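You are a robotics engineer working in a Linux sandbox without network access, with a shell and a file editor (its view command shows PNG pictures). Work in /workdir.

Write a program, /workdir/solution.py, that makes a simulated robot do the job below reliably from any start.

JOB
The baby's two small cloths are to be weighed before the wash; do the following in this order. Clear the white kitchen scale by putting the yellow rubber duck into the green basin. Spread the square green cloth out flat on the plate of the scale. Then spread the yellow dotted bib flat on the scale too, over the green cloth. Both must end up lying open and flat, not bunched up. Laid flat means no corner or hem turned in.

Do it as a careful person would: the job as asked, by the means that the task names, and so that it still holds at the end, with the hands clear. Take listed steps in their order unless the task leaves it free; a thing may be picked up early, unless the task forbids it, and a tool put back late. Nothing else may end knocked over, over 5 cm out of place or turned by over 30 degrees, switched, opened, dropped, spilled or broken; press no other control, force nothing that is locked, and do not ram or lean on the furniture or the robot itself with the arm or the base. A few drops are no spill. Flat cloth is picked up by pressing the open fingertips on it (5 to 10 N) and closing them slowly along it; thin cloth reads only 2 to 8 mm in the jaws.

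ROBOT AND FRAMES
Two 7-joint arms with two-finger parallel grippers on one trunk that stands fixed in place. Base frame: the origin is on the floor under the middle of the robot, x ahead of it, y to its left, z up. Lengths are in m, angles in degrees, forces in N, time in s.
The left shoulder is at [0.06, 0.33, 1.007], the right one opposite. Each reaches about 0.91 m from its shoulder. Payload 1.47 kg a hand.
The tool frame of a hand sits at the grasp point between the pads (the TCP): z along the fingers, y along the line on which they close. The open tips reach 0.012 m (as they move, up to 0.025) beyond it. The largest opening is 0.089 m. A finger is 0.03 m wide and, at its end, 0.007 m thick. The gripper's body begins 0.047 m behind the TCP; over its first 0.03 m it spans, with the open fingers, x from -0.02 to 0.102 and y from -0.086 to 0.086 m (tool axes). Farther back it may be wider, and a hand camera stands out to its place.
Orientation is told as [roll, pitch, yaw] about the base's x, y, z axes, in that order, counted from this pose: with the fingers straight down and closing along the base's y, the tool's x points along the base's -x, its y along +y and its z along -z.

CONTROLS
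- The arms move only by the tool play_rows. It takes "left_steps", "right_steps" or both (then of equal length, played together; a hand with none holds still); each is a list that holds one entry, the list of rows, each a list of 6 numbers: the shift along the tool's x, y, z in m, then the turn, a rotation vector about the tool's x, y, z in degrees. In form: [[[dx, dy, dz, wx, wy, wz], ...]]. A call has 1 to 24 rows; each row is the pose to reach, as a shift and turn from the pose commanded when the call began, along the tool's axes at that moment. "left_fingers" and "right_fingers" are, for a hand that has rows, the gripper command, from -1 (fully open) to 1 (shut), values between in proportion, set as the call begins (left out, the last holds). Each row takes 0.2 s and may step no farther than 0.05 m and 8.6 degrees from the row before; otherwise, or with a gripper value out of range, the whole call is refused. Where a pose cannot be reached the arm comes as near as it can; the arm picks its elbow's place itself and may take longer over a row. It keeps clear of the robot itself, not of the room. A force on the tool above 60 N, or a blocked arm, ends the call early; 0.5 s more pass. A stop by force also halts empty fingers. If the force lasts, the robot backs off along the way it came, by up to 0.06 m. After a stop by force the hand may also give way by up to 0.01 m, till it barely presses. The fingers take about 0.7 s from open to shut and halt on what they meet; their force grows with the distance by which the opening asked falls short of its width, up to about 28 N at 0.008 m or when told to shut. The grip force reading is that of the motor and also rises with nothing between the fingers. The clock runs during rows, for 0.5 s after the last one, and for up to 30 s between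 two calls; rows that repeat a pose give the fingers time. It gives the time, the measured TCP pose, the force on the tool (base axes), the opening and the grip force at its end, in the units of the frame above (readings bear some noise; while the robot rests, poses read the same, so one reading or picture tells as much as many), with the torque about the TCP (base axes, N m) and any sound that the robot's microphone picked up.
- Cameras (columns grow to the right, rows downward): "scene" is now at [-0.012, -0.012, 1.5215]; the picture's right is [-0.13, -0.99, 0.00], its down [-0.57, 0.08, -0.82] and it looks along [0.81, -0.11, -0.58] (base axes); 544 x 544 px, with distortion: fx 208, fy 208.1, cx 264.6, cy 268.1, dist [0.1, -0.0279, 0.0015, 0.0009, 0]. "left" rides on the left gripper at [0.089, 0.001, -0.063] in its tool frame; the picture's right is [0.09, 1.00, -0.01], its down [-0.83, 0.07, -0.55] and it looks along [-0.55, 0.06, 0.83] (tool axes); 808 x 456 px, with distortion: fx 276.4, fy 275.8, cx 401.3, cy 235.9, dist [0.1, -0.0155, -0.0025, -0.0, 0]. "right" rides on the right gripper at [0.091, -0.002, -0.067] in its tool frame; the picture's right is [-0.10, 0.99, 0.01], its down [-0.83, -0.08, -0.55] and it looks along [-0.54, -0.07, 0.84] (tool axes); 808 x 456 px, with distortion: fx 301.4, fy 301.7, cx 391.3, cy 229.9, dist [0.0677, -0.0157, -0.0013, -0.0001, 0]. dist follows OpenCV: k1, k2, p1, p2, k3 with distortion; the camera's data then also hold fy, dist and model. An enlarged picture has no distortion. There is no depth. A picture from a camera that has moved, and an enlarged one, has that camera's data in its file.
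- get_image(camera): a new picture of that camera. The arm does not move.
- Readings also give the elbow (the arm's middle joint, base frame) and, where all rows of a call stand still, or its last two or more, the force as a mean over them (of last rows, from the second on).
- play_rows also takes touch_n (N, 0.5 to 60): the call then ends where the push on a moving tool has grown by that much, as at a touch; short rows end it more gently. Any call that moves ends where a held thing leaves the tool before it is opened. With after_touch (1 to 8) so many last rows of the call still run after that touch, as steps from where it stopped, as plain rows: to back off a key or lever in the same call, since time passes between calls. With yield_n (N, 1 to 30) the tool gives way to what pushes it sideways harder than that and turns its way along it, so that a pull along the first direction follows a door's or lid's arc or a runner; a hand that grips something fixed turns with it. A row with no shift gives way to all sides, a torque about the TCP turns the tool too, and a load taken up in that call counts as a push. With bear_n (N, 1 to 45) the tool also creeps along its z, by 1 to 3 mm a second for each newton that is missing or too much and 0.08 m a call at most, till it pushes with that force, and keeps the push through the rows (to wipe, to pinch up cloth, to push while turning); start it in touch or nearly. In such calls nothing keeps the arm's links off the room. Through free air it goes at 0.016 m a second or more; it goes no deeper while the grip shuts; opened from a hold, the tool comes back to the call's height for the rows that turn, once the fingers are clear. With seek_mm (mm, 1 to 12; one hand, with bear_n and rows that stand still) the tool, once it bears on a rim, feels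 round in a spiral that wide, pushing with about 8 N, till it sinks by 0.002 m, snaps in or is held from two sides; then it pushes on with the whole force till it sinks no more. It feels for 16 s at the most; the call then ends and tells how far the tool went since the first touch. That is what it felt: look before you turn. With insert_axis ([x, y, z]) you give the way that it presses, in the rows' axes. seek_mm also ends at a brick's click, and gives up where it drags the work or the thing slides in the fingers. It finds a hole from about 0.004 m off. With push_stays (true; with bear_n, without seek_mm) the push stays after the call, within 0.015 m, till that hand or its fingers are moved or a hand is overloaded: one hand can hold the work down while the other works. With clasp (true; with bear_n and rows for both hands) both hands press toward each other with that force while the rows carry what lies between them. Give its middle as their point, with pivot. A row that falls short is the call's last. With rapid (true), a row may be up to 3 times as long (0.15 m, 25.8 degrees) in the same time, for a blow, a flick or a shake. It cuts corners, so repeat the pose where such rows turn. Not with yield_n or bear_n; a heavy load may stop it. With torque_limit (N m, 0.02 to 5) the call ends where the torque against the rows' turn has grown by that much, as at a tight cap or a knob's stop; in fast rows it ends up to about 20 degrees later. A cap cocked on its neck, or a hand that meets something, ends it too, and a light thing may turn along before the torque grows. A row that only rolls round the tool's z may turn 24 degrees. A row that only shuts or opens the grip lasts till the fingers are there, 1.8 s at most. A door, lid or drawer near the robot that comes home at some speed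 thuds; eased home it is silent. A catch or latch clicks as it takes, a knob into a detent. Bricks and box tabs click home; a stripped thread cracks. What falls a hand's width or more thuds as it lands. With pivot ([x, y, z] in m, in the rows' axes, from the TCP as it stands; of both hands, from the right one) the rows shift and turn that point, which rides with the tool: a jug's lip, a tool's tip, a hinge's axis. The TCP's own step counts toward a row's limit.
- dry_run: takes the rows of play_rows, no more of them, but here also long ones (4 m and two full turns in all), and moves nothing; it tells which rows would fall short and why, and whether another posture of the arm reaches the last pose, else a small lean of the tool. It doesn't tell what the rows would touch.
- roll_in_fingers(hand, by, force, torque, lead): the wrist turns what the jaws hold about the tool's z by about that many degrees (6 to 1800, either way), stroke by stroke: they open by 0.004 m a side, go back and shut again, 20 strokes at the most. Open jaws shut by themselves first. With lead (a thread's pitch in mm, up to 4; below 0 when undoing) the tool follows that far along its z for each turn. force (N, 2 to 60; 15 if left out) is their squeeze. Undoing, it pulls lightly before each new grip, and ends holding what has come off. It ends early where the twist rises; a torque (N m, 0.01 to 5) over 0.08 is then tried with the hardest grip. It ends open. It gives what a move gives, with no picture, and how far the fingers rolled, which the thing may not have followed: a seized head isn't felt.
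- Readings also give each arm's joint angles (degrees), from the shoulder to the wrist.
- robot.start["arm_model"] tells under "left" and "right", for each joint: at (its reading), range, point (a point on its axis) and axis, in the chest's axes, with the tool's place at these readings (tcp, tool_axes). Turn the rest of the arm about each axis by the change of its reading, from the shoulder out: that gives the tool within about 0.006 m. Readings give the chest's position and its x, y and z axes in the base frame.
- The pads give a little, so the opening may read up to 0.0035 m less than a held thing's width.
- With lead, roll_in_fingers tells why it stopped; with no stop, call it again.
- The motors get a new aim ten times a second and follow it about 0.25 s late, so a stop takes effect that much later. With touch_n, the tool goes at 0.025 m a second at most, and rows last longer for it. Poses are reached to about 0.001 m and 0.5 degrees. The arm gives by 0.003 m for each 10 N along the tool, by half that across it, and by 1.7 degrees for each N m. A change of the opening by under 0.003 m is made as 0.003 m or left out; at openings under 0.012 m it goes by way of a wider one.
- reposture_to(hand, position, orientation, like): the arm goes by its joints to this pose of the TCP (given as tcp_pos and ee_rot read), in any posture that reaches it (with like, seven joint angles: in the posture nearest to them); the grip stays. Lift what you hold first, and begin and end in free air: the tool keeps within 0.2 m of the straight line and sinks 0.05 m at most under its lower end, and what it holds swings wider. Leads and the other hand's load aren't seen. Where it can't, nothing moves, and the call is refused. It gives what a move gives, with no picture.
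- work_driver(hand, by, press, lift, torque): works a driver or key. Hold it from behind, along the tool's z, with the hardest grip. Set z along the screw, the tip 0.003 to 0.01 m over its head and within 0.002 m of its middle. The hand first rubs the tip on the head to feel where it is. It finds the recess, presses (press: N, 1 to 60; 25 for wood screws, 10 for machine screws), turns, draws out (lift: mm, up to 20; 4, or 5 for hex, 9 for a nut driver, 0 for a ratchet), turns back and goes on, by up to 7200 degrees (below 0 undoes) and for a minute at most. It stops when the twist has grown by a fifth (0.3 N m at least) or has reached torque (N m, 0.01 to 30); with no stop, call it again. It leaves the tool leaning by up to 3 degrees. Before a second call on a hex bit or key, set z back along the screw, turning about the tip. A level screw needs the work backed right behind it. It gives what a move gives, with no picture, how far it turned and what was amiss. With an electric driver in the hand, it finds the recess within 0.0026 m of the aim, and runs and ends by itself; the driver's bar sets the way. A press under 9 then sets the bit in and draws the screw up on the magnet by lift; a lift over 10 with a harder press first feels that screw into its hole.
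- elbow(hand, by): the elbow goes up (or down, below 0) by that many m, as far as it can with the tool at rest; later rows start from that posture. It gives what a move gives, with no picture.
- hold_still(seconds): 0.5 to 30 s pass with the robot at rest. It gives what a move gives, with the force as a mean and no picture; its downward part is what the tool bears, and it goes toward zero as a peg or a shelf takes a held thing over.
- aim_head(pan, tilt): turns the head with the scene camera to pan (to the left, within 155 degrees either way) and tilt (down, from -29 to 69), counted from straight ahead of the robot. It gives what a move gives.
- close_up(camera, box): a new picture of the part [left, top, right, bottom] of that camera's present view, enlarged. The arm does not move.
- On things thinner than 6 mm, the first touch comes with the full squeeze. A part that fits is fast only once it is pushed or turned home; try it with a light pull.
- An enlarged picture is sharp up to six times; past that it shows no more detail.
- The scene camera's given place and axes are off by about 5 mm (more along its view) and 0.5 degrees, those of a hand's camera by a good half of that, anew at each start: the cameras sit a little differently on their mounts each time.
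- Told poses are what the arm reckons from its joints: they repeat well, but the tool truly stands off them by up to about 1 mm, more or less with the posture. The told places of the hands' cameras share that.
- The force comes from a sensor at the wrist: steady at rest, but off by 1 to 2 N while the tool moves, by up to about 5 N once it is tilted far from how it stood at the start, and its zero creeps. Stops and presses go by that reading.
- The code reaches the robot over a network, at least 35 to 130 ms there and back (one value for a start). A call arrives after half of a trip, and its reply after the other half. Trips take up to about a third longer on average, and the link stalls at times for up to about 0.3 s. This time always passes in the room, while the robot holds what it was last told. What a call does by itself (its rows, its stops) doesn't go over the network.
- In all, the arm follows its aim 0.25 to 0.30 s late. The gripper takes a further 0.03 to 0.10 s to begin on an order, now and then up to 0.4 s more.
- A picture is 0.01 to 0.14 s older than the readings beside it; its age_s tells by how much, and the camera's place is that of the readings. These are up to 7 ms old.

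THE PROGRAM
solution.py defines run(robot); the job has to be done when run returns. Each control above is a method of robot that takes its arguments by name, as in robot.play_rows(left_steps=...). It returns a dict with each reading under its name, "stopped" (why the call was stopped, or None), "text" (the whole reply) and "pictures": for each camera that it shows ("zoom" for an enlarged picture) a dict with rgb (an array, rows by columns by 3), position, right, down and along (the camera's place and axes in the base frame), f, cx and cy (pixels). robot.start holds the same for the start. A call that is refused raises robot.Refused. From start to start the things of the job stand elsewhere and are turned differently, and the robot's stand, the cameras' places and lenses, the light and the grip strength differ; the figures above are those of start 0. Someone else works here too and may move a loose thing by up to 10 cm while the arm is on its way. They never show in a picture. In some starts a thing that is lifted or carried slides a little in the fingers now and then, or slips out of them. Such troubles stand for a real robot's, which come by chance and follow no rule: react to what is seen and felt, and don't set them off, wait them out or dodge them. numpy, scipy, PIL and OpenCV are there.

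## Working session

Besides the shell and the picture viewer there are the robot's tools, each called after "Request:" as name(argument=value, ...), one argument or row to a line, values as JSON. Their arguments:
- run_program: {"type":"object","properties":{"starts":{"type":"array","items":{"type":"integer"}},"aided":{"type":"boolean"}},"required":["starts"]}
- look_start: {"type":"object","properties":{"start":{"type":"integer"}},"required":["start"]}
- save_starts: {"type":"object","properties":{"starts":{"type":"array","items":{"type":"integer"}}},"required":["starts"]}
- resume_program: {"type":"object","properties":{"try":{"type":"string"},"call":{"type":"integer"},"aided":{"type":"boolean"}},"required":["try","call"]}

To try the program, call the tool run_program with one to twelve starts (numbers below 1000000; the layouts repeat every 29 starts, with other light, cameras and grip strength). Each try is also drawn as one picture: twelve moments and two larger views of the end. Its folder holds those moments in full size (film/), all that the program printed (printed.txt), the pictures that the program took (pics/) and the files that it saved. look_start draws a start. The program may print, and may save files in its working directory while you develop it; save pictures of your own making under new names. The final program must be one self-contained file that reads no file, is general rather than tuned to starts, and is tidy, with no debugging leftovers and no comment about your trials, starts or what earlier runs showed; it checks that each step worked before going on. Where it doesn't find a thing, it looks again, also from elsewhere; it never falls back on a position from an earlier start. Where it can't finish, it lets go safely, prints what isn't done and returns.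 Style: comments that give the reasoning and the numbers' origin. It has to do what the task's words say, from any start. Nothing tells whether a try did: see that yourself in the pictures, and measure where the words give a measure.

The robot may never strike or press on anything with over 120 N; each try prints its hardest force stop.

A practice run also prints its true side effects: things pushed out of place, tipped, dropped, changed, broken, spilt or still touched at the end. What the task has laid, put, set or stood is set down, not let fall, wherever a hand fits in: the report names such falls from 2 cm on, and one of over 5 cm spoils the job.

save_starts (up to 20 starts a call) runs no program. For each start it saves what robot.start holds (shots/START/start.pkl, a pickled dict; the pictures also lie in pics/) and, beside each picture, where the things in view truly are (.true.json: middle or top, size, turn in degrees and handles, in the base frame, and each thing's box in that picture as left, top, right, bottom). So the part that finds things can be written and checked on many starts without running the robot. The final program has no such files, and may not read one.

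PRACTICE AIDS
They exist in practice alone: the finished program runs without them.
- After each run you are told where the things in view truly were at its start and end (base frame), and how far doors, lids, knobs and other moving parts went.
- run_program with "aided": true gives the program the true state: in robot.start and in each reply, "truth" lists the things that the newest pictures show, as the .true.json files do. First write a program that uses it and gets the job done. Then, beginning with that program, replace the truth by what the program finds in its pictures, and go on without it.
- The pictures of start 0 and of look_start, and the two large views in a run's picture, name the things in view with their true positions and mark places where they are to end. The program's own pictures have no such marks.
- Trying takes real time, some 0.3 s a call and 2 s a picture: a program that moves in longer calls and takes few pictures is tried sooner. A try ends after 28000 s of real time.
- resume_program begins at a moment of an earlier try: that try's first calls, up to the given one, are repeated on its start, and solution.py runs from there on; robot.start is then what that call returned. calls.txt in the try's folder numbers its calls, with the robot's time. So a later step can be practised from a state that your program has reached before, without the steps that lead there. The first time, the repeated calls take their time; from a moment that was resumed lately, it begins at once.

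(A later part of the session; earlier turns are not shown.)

Request:
run_program(
  starts=[9,10,29,45,41,48],
  aided=true,
)

```text
start 9: the program ran to its end; ended at 449 s after 206 calls; force stops 0; side effects: none; picture: runs/029_start9/film.png
truly, at the start (base frame, m): rubber duck middle [0.599, -0.046, 0.803], turned -77.0 degrees; drip basin middle [0.597, -0.302, 0.798], turned -106.0 degrees; wiping cloth middle [0.792, -0.048, 0.754], its own corners [[0.732, 0.024, 0.754], [0.723, -0.105, 0.755], [0.85, -0.118, 0.756], [0.859, 0.01, 0.754]], 100% lying open; kitchen scale pan top [0.599, -0.046, 0.768], turned -77.0 degrees; baby bib middle [0.794, 0.111, 0.754], its own corners [[0.732, 0.16, 0.754], [0.738, 0.061, 0.754], [0.859, 0.063, 0.754], [0.853, 0.162, 0.754]], 100% lying open; kitchen scale tare button middle [0.517, -0.118, 0.769], slid to -0.0 (shut 0.0, open 0.002); kitchen scale middle [0.583, -0.05, 0.76], turned -77.0 degrees
truly, at the end (base frame, m): rubber duck middle [0.595, -0.295, 0.79], turned -77.0 degrees; drip basin middle [0.597, -0.302, 0.798], turned -106.0 degrees; wiping cloth middle [0.592, -0.05, 0.771], its own corners [[0.506, -0.017, 0.771], [0.559, -0.134, 0.771], [0.675, -0.083, 0.773], [0.621, 0.033, 0.771]], 100% lying open; kitchen scale pan top [0.599, -0.046, 0.768], turned -77.0 degrees; baby bib middle [0.584, -0.056, 0.776], its own corners [[0.518, -0.018, 0.776], [0.536, -0.112, 0.774], [0.653, -0.092, 0.777], [0.632, 0.001, 0.777]], 100% lying open; kitchen scale tare button middle [0.517, -0.118, 0.769], slid to -0.0 (shut 0.0, open 0.002); baby clothes washer timer middle [0.774, -0.344, 0.789], turned to 0.0 degrees (shut 0.0, open 270.0)
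truly, parts that move: kitchen scale tare button slides from 0 (shut) to 2 (open) mm: -0 at the start, -0 to -0 on the way, -0 at the end; baby clothes washer timer turns from 0 (shut) to 270 (open) degrees: 0 at the start, 0 to 0 on the way, 0 at the end; roller heater switch turns from 0 (shut) to 18 (open) degrees: -0 at the start, -0 to -0 on the way, -0 at the end; baby clothes washer lid turns from 0 (shut) to 100 (open) degrees: -0 at the start, -0 to -0 on the way, -0 at the end; top right drawer unit drawer slides from 0 (shut) to 462 (open) mm: 0 at the start, 0 to 0 on the way, 0 at the end; second right drawer unit drawer slides from 0 (shut) to 462 (open) mm: 0 at the start, 0 to 0 on the way, 0 at the end; third right drawer unit drawer slides from 0 (shut) to 462 (open) mm: 0 at the start, 0 to 0 on the way, 0 at the end; ultrasonic cleaner start button slides from 0 (shut) to 4 (open) mm: -0 at the start, -0 to -0 on the way, -0 at the end

start 10: the program ran to its end; ended at 272 s after 134 calls; force stops 0; side effects: none; picture: runs/029_start10/film.png
truly, at the start (base frame, m): rubber duck middle [0.482, 0.062, 0.819], turned -66.0 degrees; drip basin middle [0.521, -0.191, 0.813], turned -75.0 degrees; wiping cloth middle [0.669, 0.068, 0.769], its own corners [[0.601, 0.135, 0.769], [0.603, 0.005, 0.769], [0.733, 0.003, 0.771], [0.731, 0.133, 0.769]], 100% lying open; kitchen scale pan top [0.482, 0.062, 0.783], turned -66.0 degrees; baby bib middle [0.656, 0.229, 0.769], its own corners [[0.589, 0.274, 0.769], [0.604, 0.174, 0.769], [0.726, 0.186, 0.769], [0.711, 0.286, 0.769]], 100% lying open; kitchen scale middle [0.466, 0.056, 0.774], turned -66.0 degrees; kitchen scale tare button middle [0.413, -0.025, 0.784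], slid to -0.0 (shut 0.0, open 0.002); heated roller middle [0.672, 0.325, 0.794], turned -93.0 degrees
truly, at the end (base frame, m): rubber duck middle [0.52, -0.183, 0.805], turned -66.0 degrees; drip basin middle [0.522, -0.191, 0.813], turned -75.0 degrees; wiping cloth middle [0.475, 0.058, 0.786], its own corners [[0.385, 0.089, 0.786], [0.443, -0.027, 0.786], [0.561, 0.026, 0.788], [0.504, 0.142, 0.786]], 100% lying open; kitchen scale pan top [0.482, 0.062, 0.783], turned -66.0 degrees; baby bib middle [0.464, 0.053, 0.791], its own corners [[0.389, 0.077, 0.791], [0.428, -0.012, 0.789], [0.541, 0.032, 0.791], [0.504, 0.117, 0.791]], 100% lying open; teething ring middle [0.603, 0.473, 0.772]; heated roller middle [0.681, 0.405, 0.794], turned -85.0 degrees; heated roller middle [0.672, 0.325, 0.794], turned -93.0 degrees; folded glasses middle [0.619, 0.608, 0.785], turned -85.0 degrees; baby clothes washer timer middle [0.676, -0.232, 0.804], turned to 0.0 degrees (shut 0.0, open 270.0); ultrasonic cleaner start button middle [0.702, 0.573, 0.796], slid to -0.0 (shut 0.0, open 0.004); heated roller middle [0.782, 0.419, 0.846], turned -85.0 degrees; heated roller middle [0.789, 0.348, 0.846], turned -85.0 degrees
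truly, parts that move: kitchen scale tare button slides from 0 (shut) to 2 (open) mm: -0 at the start, -0 to -0 on the way, -0 at the end; ultrasonic cleaner start button slides from 0 (shut) to 4 (open) mm: -0 at the start, -0 to -0 on the way, -0 at the end; baby clothes washer timer turns from 0 (shut) to 270 (open) degrees: 0 at the start, 0 to 0 on the way, 0 at the end; roller heater switch turns from 0 (shut) to 18 (open) degrees: -0 at the start, -0 to -0 on the way, -0 at the end; baby clothes washer lid turns from 0 (shut) to 100 (open) degrees: -0 at the start, -0 to -0 on the way, -0 at the end; top right drawer unit drawer slides from 0 (shut) to 468 (open) mm: 0 at the start, 0 to 0 on the way, 0 at the end; second right drawer unit drawer slides from 0 (shut) to 468 (open) mm: 0 at the start, 0 to 0 on the way, 0 at the end

start 29: the program ran to its end; ended at 309 s after 148 calls; force stops 0; side effects: none; picture: runs/029_start29/film.png
truly, at the start (base frame, m): rubber duck middle [0.662, 0.027, 0.828], turned -77.0 degrees; drip basin middle [0.655, -0.223, 0.823], turned 75.0 degrees; wiping cloth middle [0.848, 0.011, 0.778], its own corners [[0.786, 0.085, 0.778], [0.777, -0.047, 0.778], [0.907, -0.061, 0.78], [0.917, 0.071, 0.778]], 100% lying open; kitchen scale pan top [0.662, 0.027, 0.792], turned -77.0 degrees; baby bib middle [0.85, 0.174, 0.778], its own corners [[0.787, 0.225, 0.778], [0.793, 0.123, 0.778], [0.917, 0.125, 0.778], [0.911, 0.227, 0.778]], 100% lying open; kitchen scale tare button middle [0.576, -0.046, 0.793], slid to -0.0 (shut 0.0, open 0.002); kitchen scale middle [0.645, 0.023, 0.784], turned -77.0 degrees
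truly, at the end (base frame, m): rubber duck middle [0.654, -0.217, 0.815], turned -81.0 degrees; drip basin middle [0.655, -0.223, 0.823], turned 75.0 degrees; wiping cloth middle [0.656, 0.021, 0.795], its own corners [[0.577, 0.077, 0.795], [0.601, -0.053, 0.795], [0.73, -0.033, 0.797], [0.708, 0.096, 0.795]], 100% lying open; kitchen scale pan top [0.662, 0.027, 0.792], turned -77.0 degrees; baby bib middle [0.644, 0.016, 0.801], its own corners [[0.572, 0.055, 0.799], [0.597, -0.044, 0.8], [0.718, -0.021, 0.8], [0.694, 0.078, 0.8]], 100% lying open
truly, parts that move: kitchen scale tare button slides from 0 (shut) to 2 (open) mm: -0 at the start, -0 to -0 on the way, -0 at the end; roller heater switch turns from 0 (shut) to 18 (open) degrees: -0 at the start, -0 to -0 on the way, -0 at the end; baby clothes washer timer turns from 0 (shut) to 270 (open) degrees: 0 at the start, 0 to 0 on the way, 0 at the end; baby clothes washer lid turns from 0 (shut) to 100 (open) degrees: -0 at the start, -0 to -0 on the way, -0 at the end; top right drawer unit drawer slides from 0 (shut) to 474 (open) mm: 0 at the start, 0 to 0 on the way, 0 at the end; second right drawer unit drawer slides from 0 (shut) to 474 (open) mm: 0 at the start, 0 to 0 on the way, 0 at the end; ultrasonic cleaner start button slides from 0 (shut) to 4 (open) mm: -0 at the start, -0 to -0 on the way, -0 at the end; ultrasonic cleaner lid turns from 0 (shut) to 100 (open) degrees: -0 at the start, -0 to -0 on the way, -0 at the end

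start 45: the program ran to its end; ended at 245 s after 123 calls; force stops 0; side effects: none; picture: runs/029_start45/film.png
truly, at the start (base frame, m): rubber duck middle [0.527, -0.023, 0.797], turned -92.0 degrees; drip basin middle [0.55, -0.242, 0.792], turned -103.0 degrees; wiping cloth middle [0.695, -0.025, 0.749], its own corners [[0.632, 0.044, 0.749], [0.628, -0.083, 0.749], [0.754, -0.091, 0.751], [0.759, 0.036, 0.749]], 100% lying open; kitchen scale pan top [0.527, -0.023, 0.763], turned -92.0 degrees; baby bib middle [0.691, 0.133, 0.749], its own corners [[0.628, 0.18, 0.749], [0.638, 0.082, 0.749], [0.757, 0.088, 0.749], [0.747, 0.185, 0.749]], 100% lying open; kitchen scale tare button middle [0.429, -0.071, 0.764], slid to -0.0 (shut 0.0, open 0.002); kitchen scale middle [0.51, -0.023, 0.754], turned -92.0 degrees
truly, at the end (base frame, m): rubber duck middle [0.549, -0.232, 0.784], turned -98.0 degrees; drip basin middle [0.55, -0.242, 0.792], turned -103.0 degrees; wiping cloth middle [0.53, -0.027, 0.765], its own corners [[0.47, 0.044, 0.765], [0.462, -0.083, 0.766], [0.587, -0.096, 0.768], [0.596, 0.03, 0.766]], 100% lying open; kitchen scale pan top [0.527, -0.023, 0.763], turned -92.0 degrees; baby bib middle [0.517, -0.029, 0.771], its own corners [[0.462, 0.026, 0.769], [0.457, -0.071, 0.769], [0.576, -0.083, 0.77], [0.58, 0.014, 0.77]], 100% lying open; teething ring middle [0.652, 0.373, 0.752]; folded glasses middle [0.674, 0.504, 0.765], turned -88.0 degrees; baby clothes washer timer middle [0.687, -0.318, 0.783], turned to 0.0 degrees (shut 0.0, open 270.0); heated roller middle [0.724, 0.303, 0.774], turned -88.0 degrees; ultrasonic cleaner start button middle [0.752, 0.466, 0.775], slid to -0.0 (shut 0.0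, open 0.004); kitchen scale tare button middle [0.429, -0.071, 0.764], slid to -0.0 (shut 0.0, open 0.002); measuring jug middle [0.656, 0.706, 0.813], turned -88.0 degrees; heated roller middle [0.727, 0.238, 0.774], turned -88.0 degrees; baby clothes washer lid middle [0.831, -0.312, 0.986], turned to -0.0 degrees (shut 0.0, open 100.0)
truly, parts that move: kitchen scale tare button slides from 0 (shut) to 2 (open) mm: -0 at the start, -0 to -0 on the way, -0 at the end; ultrasonic cleaner start button slides from 0 (shut) to 4 (open) mm: -0 at the start, -0 to -0 on the way, -0 at the end; baby clothes washer timer turns from 0 (shut) to 270 (open) degrees: 0 at the start, 0 to 0 on the way, 0 at the end; baby clothes washer lid turns from 0 (shut) to 100 (open) degrees: -0 at the start, -0 to -0 on the way, -0 at the end; roller heater switch turns from 0 (shut) to 18 (open) degrees: -0 at the start, -0 to -0 on the way, -0 at the end; top right drawer unit drawer slides from 0 (shut) to 457 (open) mm: 0 at the start, 0 to 0 on the way, 0 at the end; second right drawer unit drawer slides from 0 (shut) to 457 (open) mm: 0 at the start, 0 to 0 on the way, 0 at the end

start 41: the program ran to its end; ended at 225 s after 106 calls; force stops 0; side effects: none; picture: runs/029_start41/film.png
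truly, at the start (base frame, m): rubber duck middle [0.51, -0.101, 0.802], turned -100.0 degrees; drip basin middle [0.492, -0.344, 0.797], turned -108.0 degrees; wiping cloth middle [0.693, -0.095, 0.753], its own corners [[0.635, -0.02, 0.753], [0.62, -0.148, 0.753], [0.747, -0.168, 0.755], [0.763, -0.04, 0.753]], 100% lying open; kitchen scale pan top [0.51, -0.101, 0.767], turned -100.0 degrees; baby bib middle [0.702, 0.065, 0.753], its own corners [[0.642, 0.118, 0.753], [0.644, 0.017, 0.753], [0.765, 0.013, 0.753], [0.764, 0.113, 0.753]], 100% lying open; baby clothes washer timer middle [0.659, -0.391, 0.788], turned to 0.0 degrees (shut 0.0, open 270.0); baby clothes washer lid middle [0.805, -0.398, 0.994], turned to -0.0 degrees (shut 0.0, open 100.0); kitchen scale tare button middle [0.405, -0.135, 0.768], slid to -0.0 (shut 0.0, open 0.002); kitchen scale middle [0.494, -0.098, 0.758], turned -100.0 degrees; baby clothes washer middle [0.808, -0.398, 0.871], turned -92.0 degrees; heated roller middle [0.706, 0.156, 0.778], turned -123.0 degrees
truly, at the end (base frame, m): rubber duck middle [0.494, -0.334, 0.789], turned -101.0 degrees; drip basin middle [0.492, -0.344, 0.797], turned -108.0 degrees; wiping cloth middle [0.507, -0.105, 0.77], its own corners [[0.461, -0.023, 0.77], [0.428, -0.148, 0.77], [0.55, -0.184, 0.772], [0.584, -0.06, 0.77]], 100% lying open; kitchen scale pan top [0.51, -0.101, 0.767], turned -100.0 degrees; baby bib middle [0.492, -0.104, 0.775], its own corners [[0.445, -0.04, 0.773], [0.425, -0.137, 0.774], [0.541, -0.169, 0.775], [0.562, -0.071, 0.775]], 100% lying open; baby clothes washer timer middle [0.659, -0.391, 0.788], turned to 0.0 degrees (shut 0.0, open 270.0); kitchen scale tare button middle [0.405, -0.135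, 0.768], slid to -0.0 (shut 0.0, open 0.002); folded glasses middle [0.717, 0.442, 0.769], turned -92.0 degrees; teething ring middle [0.684, 0.312, 0.756]; baby clothes washer lid middle [0.805, -0.398, 0.994], turned to -0.0 degrees (shut 0.0, open 100.0); kitchen scale middle [0.494, -0.098, 0.758], turned -100.0 degrees; measuring jug middle [0.717, 0.648, 0.818], turned -92.0 degrees
truly, parts that move: baby clothes washer timer turns from 0 (shut) to 270 (open) degrees: 0 at the start, 0 to 0 on the way, 0 at the end; baby clothes washer lid turns from 0 (shut) to 100 (open) degrees: -0 at the start, -0 to -0 on the way, -0 at the end; kitchen scale tare button slides from 0 (shut) to 2 (open) mm: -0 at the start, -0 to -0 on the way, -0 at the end; roller heater switch turns from 0 (shut) to 18 (open) degrees: -0 at the start, -0 to -0 on the way, -0 at the end; top right drawer unit drawer slides from 0 (shut) to 464 (open) mm: 0 at the start, 0 to 0 on the way, 0 at the end; second right drawer unit drawer slides from 0 (shut) to 464 (open) mm: 0 at the start, 0 to 0 on the way, 0 at the end; third right drawer unit drawer slides from 0 (shut) to 464 (open) mm: 0 at the start, 0 to 0 on the way, 0 at the end; ultrasonic cleaner start button slides from 0 (shut) to 4 (open) mm: -0 at the start, -0 to -0 on the way, -0 at the end

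start 48: the program ran to its end; ended at 268 s after 125 calls; force stops 0; side effects: none; picture: runs/029_start48/film.png
truly, at the start (base frame, m): rubber duck middle [0.506, -0.022, 0.831], turned -93.0 degrees; drip basin middle [0.464, -0.252, 0.826], turned -95.0 degrees; wiping cloth middle [0.683, -0.021, 0.781], its own corners [[0.624, 0.057, 0.781], [0.609, -0.076, 0.781], [0.739, -0.095, 0.783], [0.755, 0.037, 0.781]], 100% lying open; kitchen scale pan top [0.506, -0.022, 0.795], turned -93.0 degrees; baby bib middle [0.693, 0.144, 0.781], its own corners [[0.631, 0.198, 0.781], [0.633, 0.095, 0.781], [0.758, 0.091, 0.781], [0.756, 0.194, 0.781]], 100% lying open; kitchen scale tare button middle [0.403, -0.07, 0.796], slid to -0.0 (shut 0.0, open 0.002); kitchen scale middle [0.489, -0.021, 0.786], turned -93.0 degrees
truly, at the end (base frame, m): rubber duck middle [0.465, -0.244, 0.818], turned -92.0 degrees; drip basin middle [0.464, -0.252, 0.826], turned -95.0 degrees; wiping cloth middle [0.502, -0.026, 0.798], its own corners [[0.447, 0.053, 0.798], [0.425, -0.077, 0.798], [0.554, -0.103, 0.8], [0.577, 0.027, 0.798]], 100% lying open; kitchen scale pan top [0.506, -0.022, 0.795], turned -93.0 degrees; baby bib middle [0.487, -0.028, 0.804], its own corners [[0.429, 0.025, 0.8], [0.428, -0.074, 0.804], [0.55, -0.081, 0.803], [0.551, 0.017, 0.803]], 100% lying open; baby clothes washer timer middle [0.65, -0.326, 0.816], turned to 0.0 degrees (shut 0.0, open 270.0); teething ring middle [0.673, 0.398, 0.784]; folded glasses middle [0.708, 0.532, 0.798], turned -92.0 degrees; baby clothes washer lid middle [0.8, -0.332, 1.029], turned to -0.0 degrees (shut 0.0, open 100.0); heated roller middle [0.69, 0.244, 0.807], turned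 -126.0 degrees; kitchen scale tare button middle [0.403, -0.07, 0.796], slid to -0.0 (shut 0.0, open 0.002); heated roller middle [0.743, 0.318, 0.807], turned -92.0 degrees
truly, parts that move: kitchen scale tare button slides from 0 (shut) to 2 (open) mm: -0 at the start, -0 to -0 on the way, -0 at the end; baby clothes washer timer turns from 0 (shut) to 270 (open) degrees: 0 at the start, 0 to 0 on the way, 0 at the end; baby clothes washer lid turns from 0 (shut) to 100 (open) degrees: -0 at the start, -0 to -0 on the way, -0 at the end; roller heater switch turns from 0 (shut) to 18 (open) degrees: -0 at the start, -0 to -0 on the way, -0 at the end; top right drawer unit drawer slides from 0 (shut) to 478 (open) mm: 0 at the start, 0 to 0 on the way, 0 at the end; second right drawer unit drawer slides from 0 (shut) to 478 (open) mm: 0 at the start, 0 to 0 on the way, 0 at the end; ultrasonic cleaner start button slides from 0 (shut) to 4 (open) mm: -0 at the start, -0 to -0 on the way, -0 at the end; right counter cupboard door turns from 0 (shut) to 108 (open) degrees: 0 at the start, 0 to 0 on the way, 0 at the end
```

```bash
cd /workdir && python3 w/lg.py 029
```

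```text
10: dz+2 D G p<l0 w5.6> #46g:g2/1.0/t7/3,-0 B p<l7 w4.4> #62b:g15/0.98/t20/-5,-0 PRESS-FAIL #67b:g15/0.98/t20/-5,-0 p #75b:g11/0.99/t16/-5,-1 p #83b:g10/1.0/t16/-11,-1 OK | #85b:g10/1.0/t16/-11,-1 PRESS-FAIL<l28 w24.0> #94b:g12/1.0/t16/-11,-1 p<l29 w3.6> B #117g:g2/1.0/t6/-10,-1 B p<l22 w4.4> #133b:g5/1.0/t15/-19,-1 OK |
29: dz+3 Dslip D G B slide G slide<- w0.0> G p<l-6 w3.6> #88g:g2/1.0/t7/1,-2 B p<l1 w4.4> #105b:g2/1.0/t12/-10,2 OK | #107b:g2/1.0/t12/-10,2 p<l17 w3.2> B #130g:g2/1.0/t7/-9,-4 B p<l10 w4.4> #147b:g2/1.0/t12/-19,-6 OK |
41: dz+2 D G p<l-8 w5.6> #46g:g2/1.0/t7/6,-3 B p<l-1 w3.8> #63b:g2/1.0/t11/-3,-5 OK | #65b:g2/1.0/t11/-3,-5 p<l-14 w3.2> B #88g:g2/1.0/t7/-4,-3 B p<l-16 w4.6> #105b:g2/1.0/t12/-16,-6 OK |
45: dz+2 d- D G p<l-3 w7.2> #54g:g2/1.0/t7/-1,1 B p<l4 w4.8> #70b:g2/1.0/t10/-12,-7 OK | #72b:g2/1.0/t10/-12,-7 p<l-8 w3.2> B #95g:g2/1.0/t6/-14,2 p<l-4 w4.0> #106g:g2/1.0/t7/2,-3 B p<l-3 w4.8> #122b:g3/1.0/t11/-8,-6 OK |
48: dz+1 D G p<l-8 w4.4> #46g:g1/1.0/t7/2,-4 B p<l-1 w6.7> #63b:g7/1.0/t20/-9,-9 p #73b:g11/1.0/t11/-10,-8 p #81b:g4/1.0/t11/-9,-9 OK | #83b:g6/1.0/t11/-9,-9 p<r-11 w3.2> B #107g:g1/1.0/t7/-5,-3 B p<l-12 w4.4> #124b:g6/1.0/t17/-16,-7 OK |
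9: dz+2 D G p<r-5 w4.1> #48g:g5/1.0/t8/-1,1 B p<l2 w7.5> #64b:g22/0.94/t27/-3,-2 p #72b:g21/0.94/t22/-4,-8 p #80b:g18/0.98/t17/-4,-16 p #88b:g18/0.99/t18/-6,-26 BAD | #90b:g18/0.99/t18/-6,-26 p<l108 w4.3> B p B #119g:g7/1.0/t6/-4,-28 p<r19 w4.9> #132g:g5/1.0/t8/-3,-0 B p<l18 w8.4> #148b:g8/1.0/t13/-8,-5 p #156b:g4/1.0/t12/-8,-6 OK | #158b:g4/1.0/t12/-8,-6 p<l13 w4.1> B #181g:g2/1.0/t6/-11,-1 B p<l15 w4.3> #197b:g7/1.0/t13/-17,-6 p #205b:g4/1.0/t12/-16,-6 OK |
```

```bash
cd /workdir && cat mk.sh && wc -l p/*.py && cat p/a_geom.py p/b_find.py
```

```text
#!/bin/sh
# mk.sh [dev [extra.py]]
cat p/a_geom.py p/b_find.py p/c_arm.py p/d_job.py > solution.py
[ -n "$1" ] && cat p/z_dev.py $2 >> solution.py
python3 -c "import solution" && wc -l solution.py
  112 p/a_geom.py
  298 p/b_find.py
  127 p/c_arm.py
  533 p/d_job.py
   51 p/z_dev.py
 1121 total
"""Clears the kitchen scale, then spreads the green cloth and the bib on it.

The head camera tells roughly where things are, a hand camera measures them from close by, and
heights come from touch.  The right hand moves the duck and the left hand the cloths.  A cloth
is pinched along the middle of one edge, so that it hangs like a curtain, and is laid down hem
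first.  Every step is looked at afterwards and done again if it has not worked.

Lengths are in m, angles in degrees and forces in N, in the base frame unless said otherwise.
"""
import itertools
from typing import NamedTuple

import cv2
import numpy as np
from scipy import ndimage, optimize
from scipy.spatial.transform import Rotation

UP = np.array([0.0, 0.0, 1.0])
FINGERS_DOWN = np.diag([-1.0, 1.0, -1.0])     # tool axes at roll = pitch = yaw = 0
SIDE = {'left': 1, 'right': -1}


class Unfinished(Exception):
    """A step cannot be completed; the message says what is amiss."""


# --------------------------------------------------------------------------- geometry

def rot(axes, degrees):
    return Rotation.from_euler(axes, degrees, degrees=True).as_matrix()


def unit(heading):
    """The level unit vector with that heading."""
    return np.array([np.cos(np.radians(heading)), np.sin(np.radians(heading)), 0.0])


def heading_of(vector):
    return float(np.degrees(np.arctan2(vector[1], vector[0])))


def wrap(angle, period=360):
    return (angle + period / 2) % period - period / 2


def at_height(point, z):
    return np.array([point[0], point[1], z])


def apart(a, b):
    """Level distance between two points."""
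    return float(np.hypot(a[0] - b[0], a[1] - b[1]))


# --------------------------------------------------------------------------- pictures

def project(picture, points):
    """Pixel (column, row) of base-frame points; far outside the picture for what is not in view."""
    offset = np.asarray(points, float) - picture['position']
    depth = np.maximum(offset @ picture['along'], 1e-3)
    x, y = offset @ picture['right'] / depth, offset @ picture['down'] / depth
    k1, k2, p1, p2, k3 = picture.get('dist', np.zeros(5))
    r2 = x * x + y * y
    gain = 1 + r2 * (k1 + r2 * (k2 + r2 * k3))
    u = x * gain + 2 * p1 * x * y + p2 * (r2 + 2 * x * x)
    v = y * gain + p1 * (r2 + 2 * y * y) + 2 * p2 * x * y
    pixels = np.stack([picture['f'] * u + picture['cx'],
                       picture.get('fy', picture['f']) * v + picture['cy']], -1)
    pixels[r2 > 2.6] = -1000      # past the picture's corners the lens polynomial folds back
    return pixels


class TopView:
    """A picture redrawn on the level plane through `centre`: rows run along x, columns along y."""

    def __init__(self, picture, centre, half_size, step):
        half_x, half_y = np.broadcast_to(half_size, 2)
        self.picture, self.step = picture, step
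        self.origin = np.array([centre[0] - half_x, centre[1] - half_y, centre[2]])
        rows, columns = np.mgrid[:int(2 * half_x / step) + 1, :int(2 * half_y / step) + 1]
        self.points = self.place(rows, columns)
        pixels = project(picture, self.points).astype(np.float32)
        height, width = picture['rgb'].shape[:2]
        self.seen = ((pixels >= 0) & (pixels <= [width - 1, height - 1])).all(-1)
        self.rgb = cv2.remap(np.asarray(picture['rgb'], np.float32), pixels, None,
                             cv2.INTER_LINEAR, borderMode=cv2.BORDER_REPLICATE)

    def place(self, rows, columns):
        return self.origin + self.step * np.stack([rows, columns, np.zeros_like(rows)], -1)

    def sample(self, layer, points):
        """Values of a layer of this view under base-frame points."""
        cells = (np.asarray(points)[..., :2] - self.origin[:2]) / self.step
        return ndimage.map_coordinates(np.asarray(layer, np.float32), np.moveaxis(cells, -1, 0),
                                       order=1, mode='nearest')

    def white(self):
        """The colour of the near-white counter, which fills most of any view: the light's cast."""
        pixels = self.rgb[self.seen]
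        pixels = pixels[pixels.min(-1) >= 0.7 * np.percentile(pixels.min(-1), 90)]
        return np.median(pixels[pixels.min(-1) >= np.median(pixels.min(-1))], axis=0)

    def colours(self):
        """Hue, saturation and brightness against the counter's white; black where unseen."""
        return colours(self.rgb * self.seen[..., None], self.white())


def colours(rgb, white):
    smooth = cv2.GaussianBlur(np.asarray(rgb, np.float32), (0, 0), 0.8)     # against the grain
    return cv2.split(cv2.cvtColor((smooth / white).astype(np.float32), cv2.COLOR_RGB2HSV))


# --------------------------------------------------------------------------- finding things

# Nominal sizes of the things; the real ones differ by a few percent.
BASIN_RADIUS, BASIN_HEIGHT = 0.118, 0.094
DUCK_HEIGHT = 0.071
SCALE_LENGTH, SCALE_WIDTH, SCALE_HEIGHT = 0.204, 0.158, 0.017
PLATE_AHEAD = 0.017                  # the plate's middle lies this far beyond the scale's
BUTTON = (-0.080, -0.052, 0)         # the tare button, along and across from the scale's middle
DISPLAY = (0.021, 0.055)             # its size; it lies beside the button, on the middle line


def is_green(hue, saturation, value):
    return (hue > 95) & (hue < 175) & (saturation > 0.17) & (value > 0.17)


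def is_yellow(hue, saturation, value):
    return (hue > 12) & (hue < 72) & (saturation > 0.19) & (value > 0.3)


def is_duck_yellow(hue, saturation, value):
    """The rubber is saturated (over 0.55 but for its highlights); the bib stays under 0.5."""
    return is_yellow(hue, saturation, value) & (saturation > 0.52)


def disc(radius):
    size = 2 * max(1, int(round(radius))) + 1
    return cv2.getStructuringElement(cv2.MORPH_ELLIPSE, (size, size))


def blobs(view, mask, speck=0.003):
    """The connected parts of a mask, without specks and threads of less than that radius."""
    clean = cv2.morphologyEx(mask.astype(np.uint8), cv2.MORPH_OPEN, disc(speck / view.step))
    count, labels, stats, _ = cv2.connectedComponentsWithStats(clean)
    return [labels == k for k in range(1, count) if stats[k, -1] * view.step ** 2 > 0.0004]


def grown(view, mask, by):
    return cv2.dilate(mask.astype(np.uint8), disc(by / view.step)) > 0


def distance_from(view, mask):
    return ndimage.distance_transform_edt(~mask) * view.step


def area(view, mask):
    return mask.sum() * view.step ** 2


def sweep_counter(first, second):
    """Height of the plane on which two pictures, taken some way apart, agree best."""
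    def texture(picture, z):
        view = TopView(picture, (0.65, 0.1, z), (0.3, 0.5), 0.004)
        detail = view.rgb - cv2.GaussianBlur(view.rgb, (0, 0), 3)
        energy = cv2.GaussianBlur((detail ** 2).sum(-1), (0, 0), 4)
        return detail / np.sqrt(energy + 1e-4)[..., None], view.seen

    def agreement(z):
        (a, a_seen), (b, b_seen) = (texture(picture, z) for picture in pair)
        return (a * b).sum(-1)[a_seen & b_seen].mean()

    pair = [dict(p, rgb=cv2.GaussianBlur(np.log(p['rgb'] + np.float32(10)), (0, 0), 1))
            for p in (first, second)]
    rough = max(np.arange(0.64, 0.90, 0.008), key=agreement)
    return float(max(rough + np.arange(-0.006, 0.007, 0.002), key=agreement))


class Basin:
    """The basin: a cone whose foot is 0.62 as wide as its rim."""

    def __init__(self, foot, radius):
        self.foot, self.radius = foot, radius
        self.height = BASIN_HEIGHT * radius / BASIN_RADIUS

    def contains(self, points, margin):
        up = (points[..., 2] - self.foot[2]) / self.height
        radius = self.radius * np.clip(0.62 + 0.45 * up, 0, 1)       # the lip is upright
        out = np.linalg.norm((points - self.foot)[..., :2], axis=-1)
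        return (out < radius + margin) & (up < 1 + margin / self.height)

    def hides(self, view):
        """The part of a top view that shows the basin."""
        eye = np.asarray(view.picture['position'])
        shares = (eye[2] - self.foot[2] - np.linspace(0, self.height, 6)) / (eye[2] - view.origin[2])
        return np.any([self.contains(eye + share * (view.points - eye), 0.008) for share in shares], 0)


def find_basin(picture, near, counter, half_size=0.25):
    """The basin, by the circle of its green rim, or None.  Part of the rim may be hidden."""
    view = TopView(picture, at_height(near, counter + BASIN_HEIGHT), half_size, 0.002)
    green = (is_green(*view.colours()) - 0.5 * view.seen).astype(np.float32)
    distance = view.step * np.hypot(*np.mgrid[-72:73, -72:73])
    best, found = 0.4, None              # at least that share of the circle has to show
    for radius in np.arange(0.88, 1.13, 0.016) * BASIN_RADIUS:
        inside, outside = (abs(distance - radius + side * 0.004) < 0.003 for side in (1, -1))
        ring = (inside / inside.sum() - outside / outside.sum()).astype(np.float32)
        score = cv2.filter2D(green, -1, ring, borderType=cv2.BORDER_CONSTANT)
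        if score.max() > best:
            middle = view.points.reshape(-1, 3)[score.argmax()]
            best, found = score.max(), Basin(at_height(middle, counter), radius)
    return found


def find_duck(picture, near, half_size, step=0.002):
    """Middle and long axis of the duck's outline on the plane through `near`, or None."""
    view = TopView(picture, near, half_size, step)
    hue, saturation, value = view.colours()
    # Brass knobs and yellow things on the floor are dim, with little counter or basin around them.
    backdrop = ((saturation < 0.2) & (value > 0.35)) | is_green(hue, saturation, value)
    best, found = 0.25, None
    for blob in blobs(view, is_duck_yellow(hue, saturation, value), 0.005):
        glossy = grown(view, blob, 0.012) & is_yellow(hue, saturation, value) & (saturation > 0.3)
        blob = ndimage.binary_fill_holes(blob | glossy)
        around = grown(view, blob, 0.02) & ~blob & view.seen
        if not 0.0015 < area(view, blob) < 0.009:       # all of it covers 0.004
            continue
        score = np.median((saturation * np.minimum(value, 0.8))[blob]) * backdrop[around].mean()
        if score > best:
            points = view.points[blob]
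            axis = np.linalg.eigh(np.cov(points[:, :2].T))[1][:, 1]
            best, found = score, (points.mean(0), heading_of(axis))
    return found


class Scale:
    """The kitchen scale: middle of its top, heading from display to plate, and relative size."""

    def __init__(self, middle, heading, size):
        self.middle, self.heading, self.size = middle, heading, size
        self.plate = middle + size * PLATE_AHEAD * unit(heading)
        self.button = middle + size * rot('z', heading) @ BUTTON

    def distance(self, points):
        """How far points lie outside its outline; below 0 on it."""
        own = ((points - self.middle) @ rot('z', self.heading))[..., :2]
        return (abs(own) - self.size * np.array([SCALE_LENGTH, SCALE_WIDTH]) / 2).max(-1)


def find_scale(picture, near, counter):
    """The scale, or None.

    White on white, its edges are faint, so the black tare button is found first; then the
    outlines of the body and the display are swung about it till they lie on straight edges."""
    view = TopView(picture, at_height(near, counter + SCALE_HEIGHT), 0.25, 0.001)
    light = cv2.GaussianBlur(np.log(view.rgb.mean(-1) + 10), (0, 0), 1.2)
    slope = np.gradient(light)
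    distance = np.hypot(*np.mgrid[-14:15, -14:15])
    ring = (abs(distance - 13) < 0.8).astype(np.uint8)
    spot = cv2.erode(light, ring) - cv2.filter2D(light, -1, (distance < 7) / (distance < 7).sum())
    peaks = (spot > 0.3) & (spot == cv2.dilate(spot, disc(10))) & view.seen
    run = np.linspace(-0.38, 0.38, 40)[:, None]      # the straight part of a side

    def middle_of(button, heading, size):
        return button - size * (BUTTON[0] * unit(heading) + BUTTON[1] * unit(heading + 90))

    def edge_score(middle, heading, sides):
        score = 0.0
        for k in range(4):
            out, along = unit(heading + 90 * k), unit(heading + 90 * k + 90)
            side = middle + out * sides[k % 2] / 2 + along * sides[1 - k % 2] * run
            across = sum(out[i] * view.sample(slope[i], side) for i in (0, 1))
            score += np.sqrt(abs(np.clip(across, -0.06, 0.06).mean())) / 4     # faint ones count too
        return score

    best, found = 0.3, None              # eight sharp edges would score 0.49
    for button in view.points[peaks][np.argsort(-spot[peaks])[:3]]:
        def cost(v):      # heading, size in percent, and the button's shift in mm
            heading, size = v[0], v[1] / 100
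            middle = middle_of(button + [v[2] / 1000, v[3] / 1000, 0], heading, size)
            return (4e-4 * (v[2] ** 2 + v[3] ** 2)
                    - edge_score(middle, heading, size * np.array([SCALE_LENGTH, SCALE_WIDTH]))
                    - edge_score(middle + size * BUTTON[0] * unit(heading), heading, size * np.array(DISPLAY)))

        start = min(((h, s, 0, 0) for h in range(-45, 56) for s in np.arange(91, 110, 1.5)), key=cost)
        fit = optimize.minimize(cost, start, method='Nelder-Mead', options={
            'initial_simplex': start + np.eye(5, 4), 'xatol': 0.1, 'fatol': 1e-4})
        if -fit.fun > best:
            heading, size, dx, dy = fit.x / [1, 100, 1000, 1000]
            best, found = -fit.fun, Scale(middle_of(button + [dx, dy, 0], heading, size), heading, size)
    return found


def camera_shift(picture, position, axes):
    """How far a hand camera truly stands from its told place along the fingers' closing line.

    The gap between the black fingers is centred on the tool, so it has to look so when it is
    drawn on the plane of their rear edges (half of the finger's 0.03 width behind the TCP)."""
    along, across = np.meshgrid(np.arange(0.006, 0.016, 0.001), np.arange(0, 0.03, 0.00025),
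                                indexing='ij')
    gaps = []
    for side in (1, -1):
        points = position + np.stack([np.full_like(along, -0.015), side * across, along], -1) @ axes.T
        grey = cv2.remap(picture['rgb'].max(-1), project(picture, points).astype(np.float32), None,
                         cv2.INTER_LINEAR).mean(0)
        gaps.append(across[0, np.argmax(grey < grey.min() + 0.3 * np.ptp(grey))])
    return float(np.clip((gaps[1] - gaps[0]) / 2, -0.007, 0.007))


class Cloth:
    """One of the cloths.  Its outline is learnt at first sight, where it lies open."""

    def __init__(self, name, hue, least_chroma, nominal_area, pinch):
        self.name, self.nominal_area, self.pinch = name, nominal_area, pinch
        self.hue, self.least_chroma = hue, least_chroma
        self.outline = None       # in its own frame
        self.size = None          # extent along its own x and y
        self.place = None         # where it was last seen or put
        self.last_held = None     # inward heading of the edge by which it was last taken

    def mask(self, view, basin):
        """Where the cloth shows in a view, with its holes filled, or None."""
        hue, saturation, value = view.colours()
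        chroma = saturation * value         # changes the least between light and shadow
        chroma *= (abs(hue - self.hue) < 38) & ~basin.hides(view)
        centre = view.points.mean((0, 1))
        best, found = np.inf, None
        for core in blobs(view, chroma > self.least_chroma, 0.004):
            if np.median(saturation[core]) > 0.56:      # the duck
                continue
            # The edge is where the colour has halved, which also sheds the marble's veins and
            # warm shadows.  The brightest parts are washed out, so less is asked of them.
            least = np.where(value > np.median(value[core]), 0.35, 0.55) * np.median(chroma[core])
            coloured = ndimage.binary_fill_holes(chroma > least)
            whole = max(blobs(view, coloured), key=lambda part: (part & core).sum(), default=core)
            share = area(view, whole) / self.nominal_area
            cost = abs(np.log(share)) + apart(view.points[whole].mean(0), centre) / 0.2
            if 0.2 < share < 1.6 and cost < best:
                best, found = cost, whole
        return found

    def learn(self, view, mask):
        # All edges, the bib's stepped ones too, run along two axes: average their direction.
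        slope = np.gradient(cv2.GaussianBlur(mask.astype(np.float32), (0, 0), 1.5))
        normal = slope[0] + 1j * slope[1]
        heading = np.degrees(np.angle((normal ** 4).sum())) / 4
        contour = cv2.findContours(mask.astype(np.uint8), cv2.RETR_EXTERNAL, cv2.CHAIN_APPROX_NONE)[0][0]
        own = (view.place(contour[:, 0, 1], contour[:, 0, 0]) @ rot('z', heading)) * [1, 1, 0]
        low, high = np.percentile(own, [6, 94], axis=0)       # past the ripples of the hems
        self.outline, self.size = own - (low + high) / 2, (high - low)[:2]

    def fit(self, view, shown, hidden=False):
        """Middle and heading of the learnt outline where it hugs the cloth best, and for each
        point of the outline its gap to where the cloth is shown or may be hidden.

        A folded cloth fills only part of the outline, so its border counts the most."""
        filled = np.where(shown, 1, 0.6 * hidden).astype(np.float32)
        half = int(0.11 / view.step)

        def match(heading):
            cells = (self.outline @ rot('z', heading).T)[:, 1::-1] / view.step + half
            blank = np.zeros((2 * half + 1, 2 * half + 1), np.uint8)
            inside = cv2.fillPoly(blank, [cells.round().astype(np.int32)], 1)
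            depth = cv2.distanceTransform(inside, cv2.DIST_L2, 3) * view.step
            weight = np.where(inside, 4 + 3 * np.exp(-depth / 0.004), 0).astype(np.float32)
            score = cv2.filter2D(filled, -1, weight, borderType=cv2.BORDER_CONSTANT)
            return score.max(), heading, score.argmax()

        rough = max(map(match, range(-180, 180, 5)))[1]
        _, heading, cell = max(map(match, range(rough - 4, rough + 5)))
        middle = view.points.reshape(-1, 3)[cell]
        border = middle + self.outline @ rot('z', heading).T
        return middle, heading, view.sample(distance_from(view, filled > 0), border)


class Edge(NamedTuple):
    """A side of a cloth as it lies now."""
    point: np.ndarray         # on the cloth's border, halfway along this side
    inward: float             # heading from there across the cloth
    length: float             # of the open cloth, along that heading
    gap: float                # how far, on average, this side falls short of the open outline


class Sighting:
    """How a cloth lies, from its mask in a top view."""

    def __init__(self, cloth, view, mask):
        self.view, self.mask, self.points = view, mask, view.points[mask]
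        self.centroid = self.points.mean(0)
        # Strong light burns out the red and green of a pale cloth, and with them its colour.
        burnt = (view.rgb[..., :2] > 248).all(-1) & (view.rgb[..., 2] < 240)
        self.middle, heading, gaps = cloth.fit(view, mask, hidden=burnt & (burnt & mask).any())
        self.worst_gap = float(gaps.max())
        self.worst_point = self.middle + rot('z', heading) @ cloth.outline[gaps.argmax()]
        self.edges = []
        for k in range(4):
            inward, length = wrap(heading + 90 * k), cloth.size[k % 2]
            along, across, _ = ((self.points - self.middle) @ rot('z', inward)).T
            line = np.clip(0, across.min() + 0.02, across.max() - 0.02)
            start = np.median([along[abs(across - line - strip) < 0.002].min(initial=length / 2)
                               for strip in np.linspace(-0.012, 0.012, 7)])
            point = self.middle + start * unit(inward) + line * unit(inward + 90)
            side = cloth.outline @ unit(90 * k) < 0.025 - length / 2
            self.edges.append(Edge(point, inward, length, gaps[side].mean()))

    def distance(self, points):
        """How far points lie outside the cloth."""
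        return self.view.sample(distance_from(self.view, self.mask), points)
```

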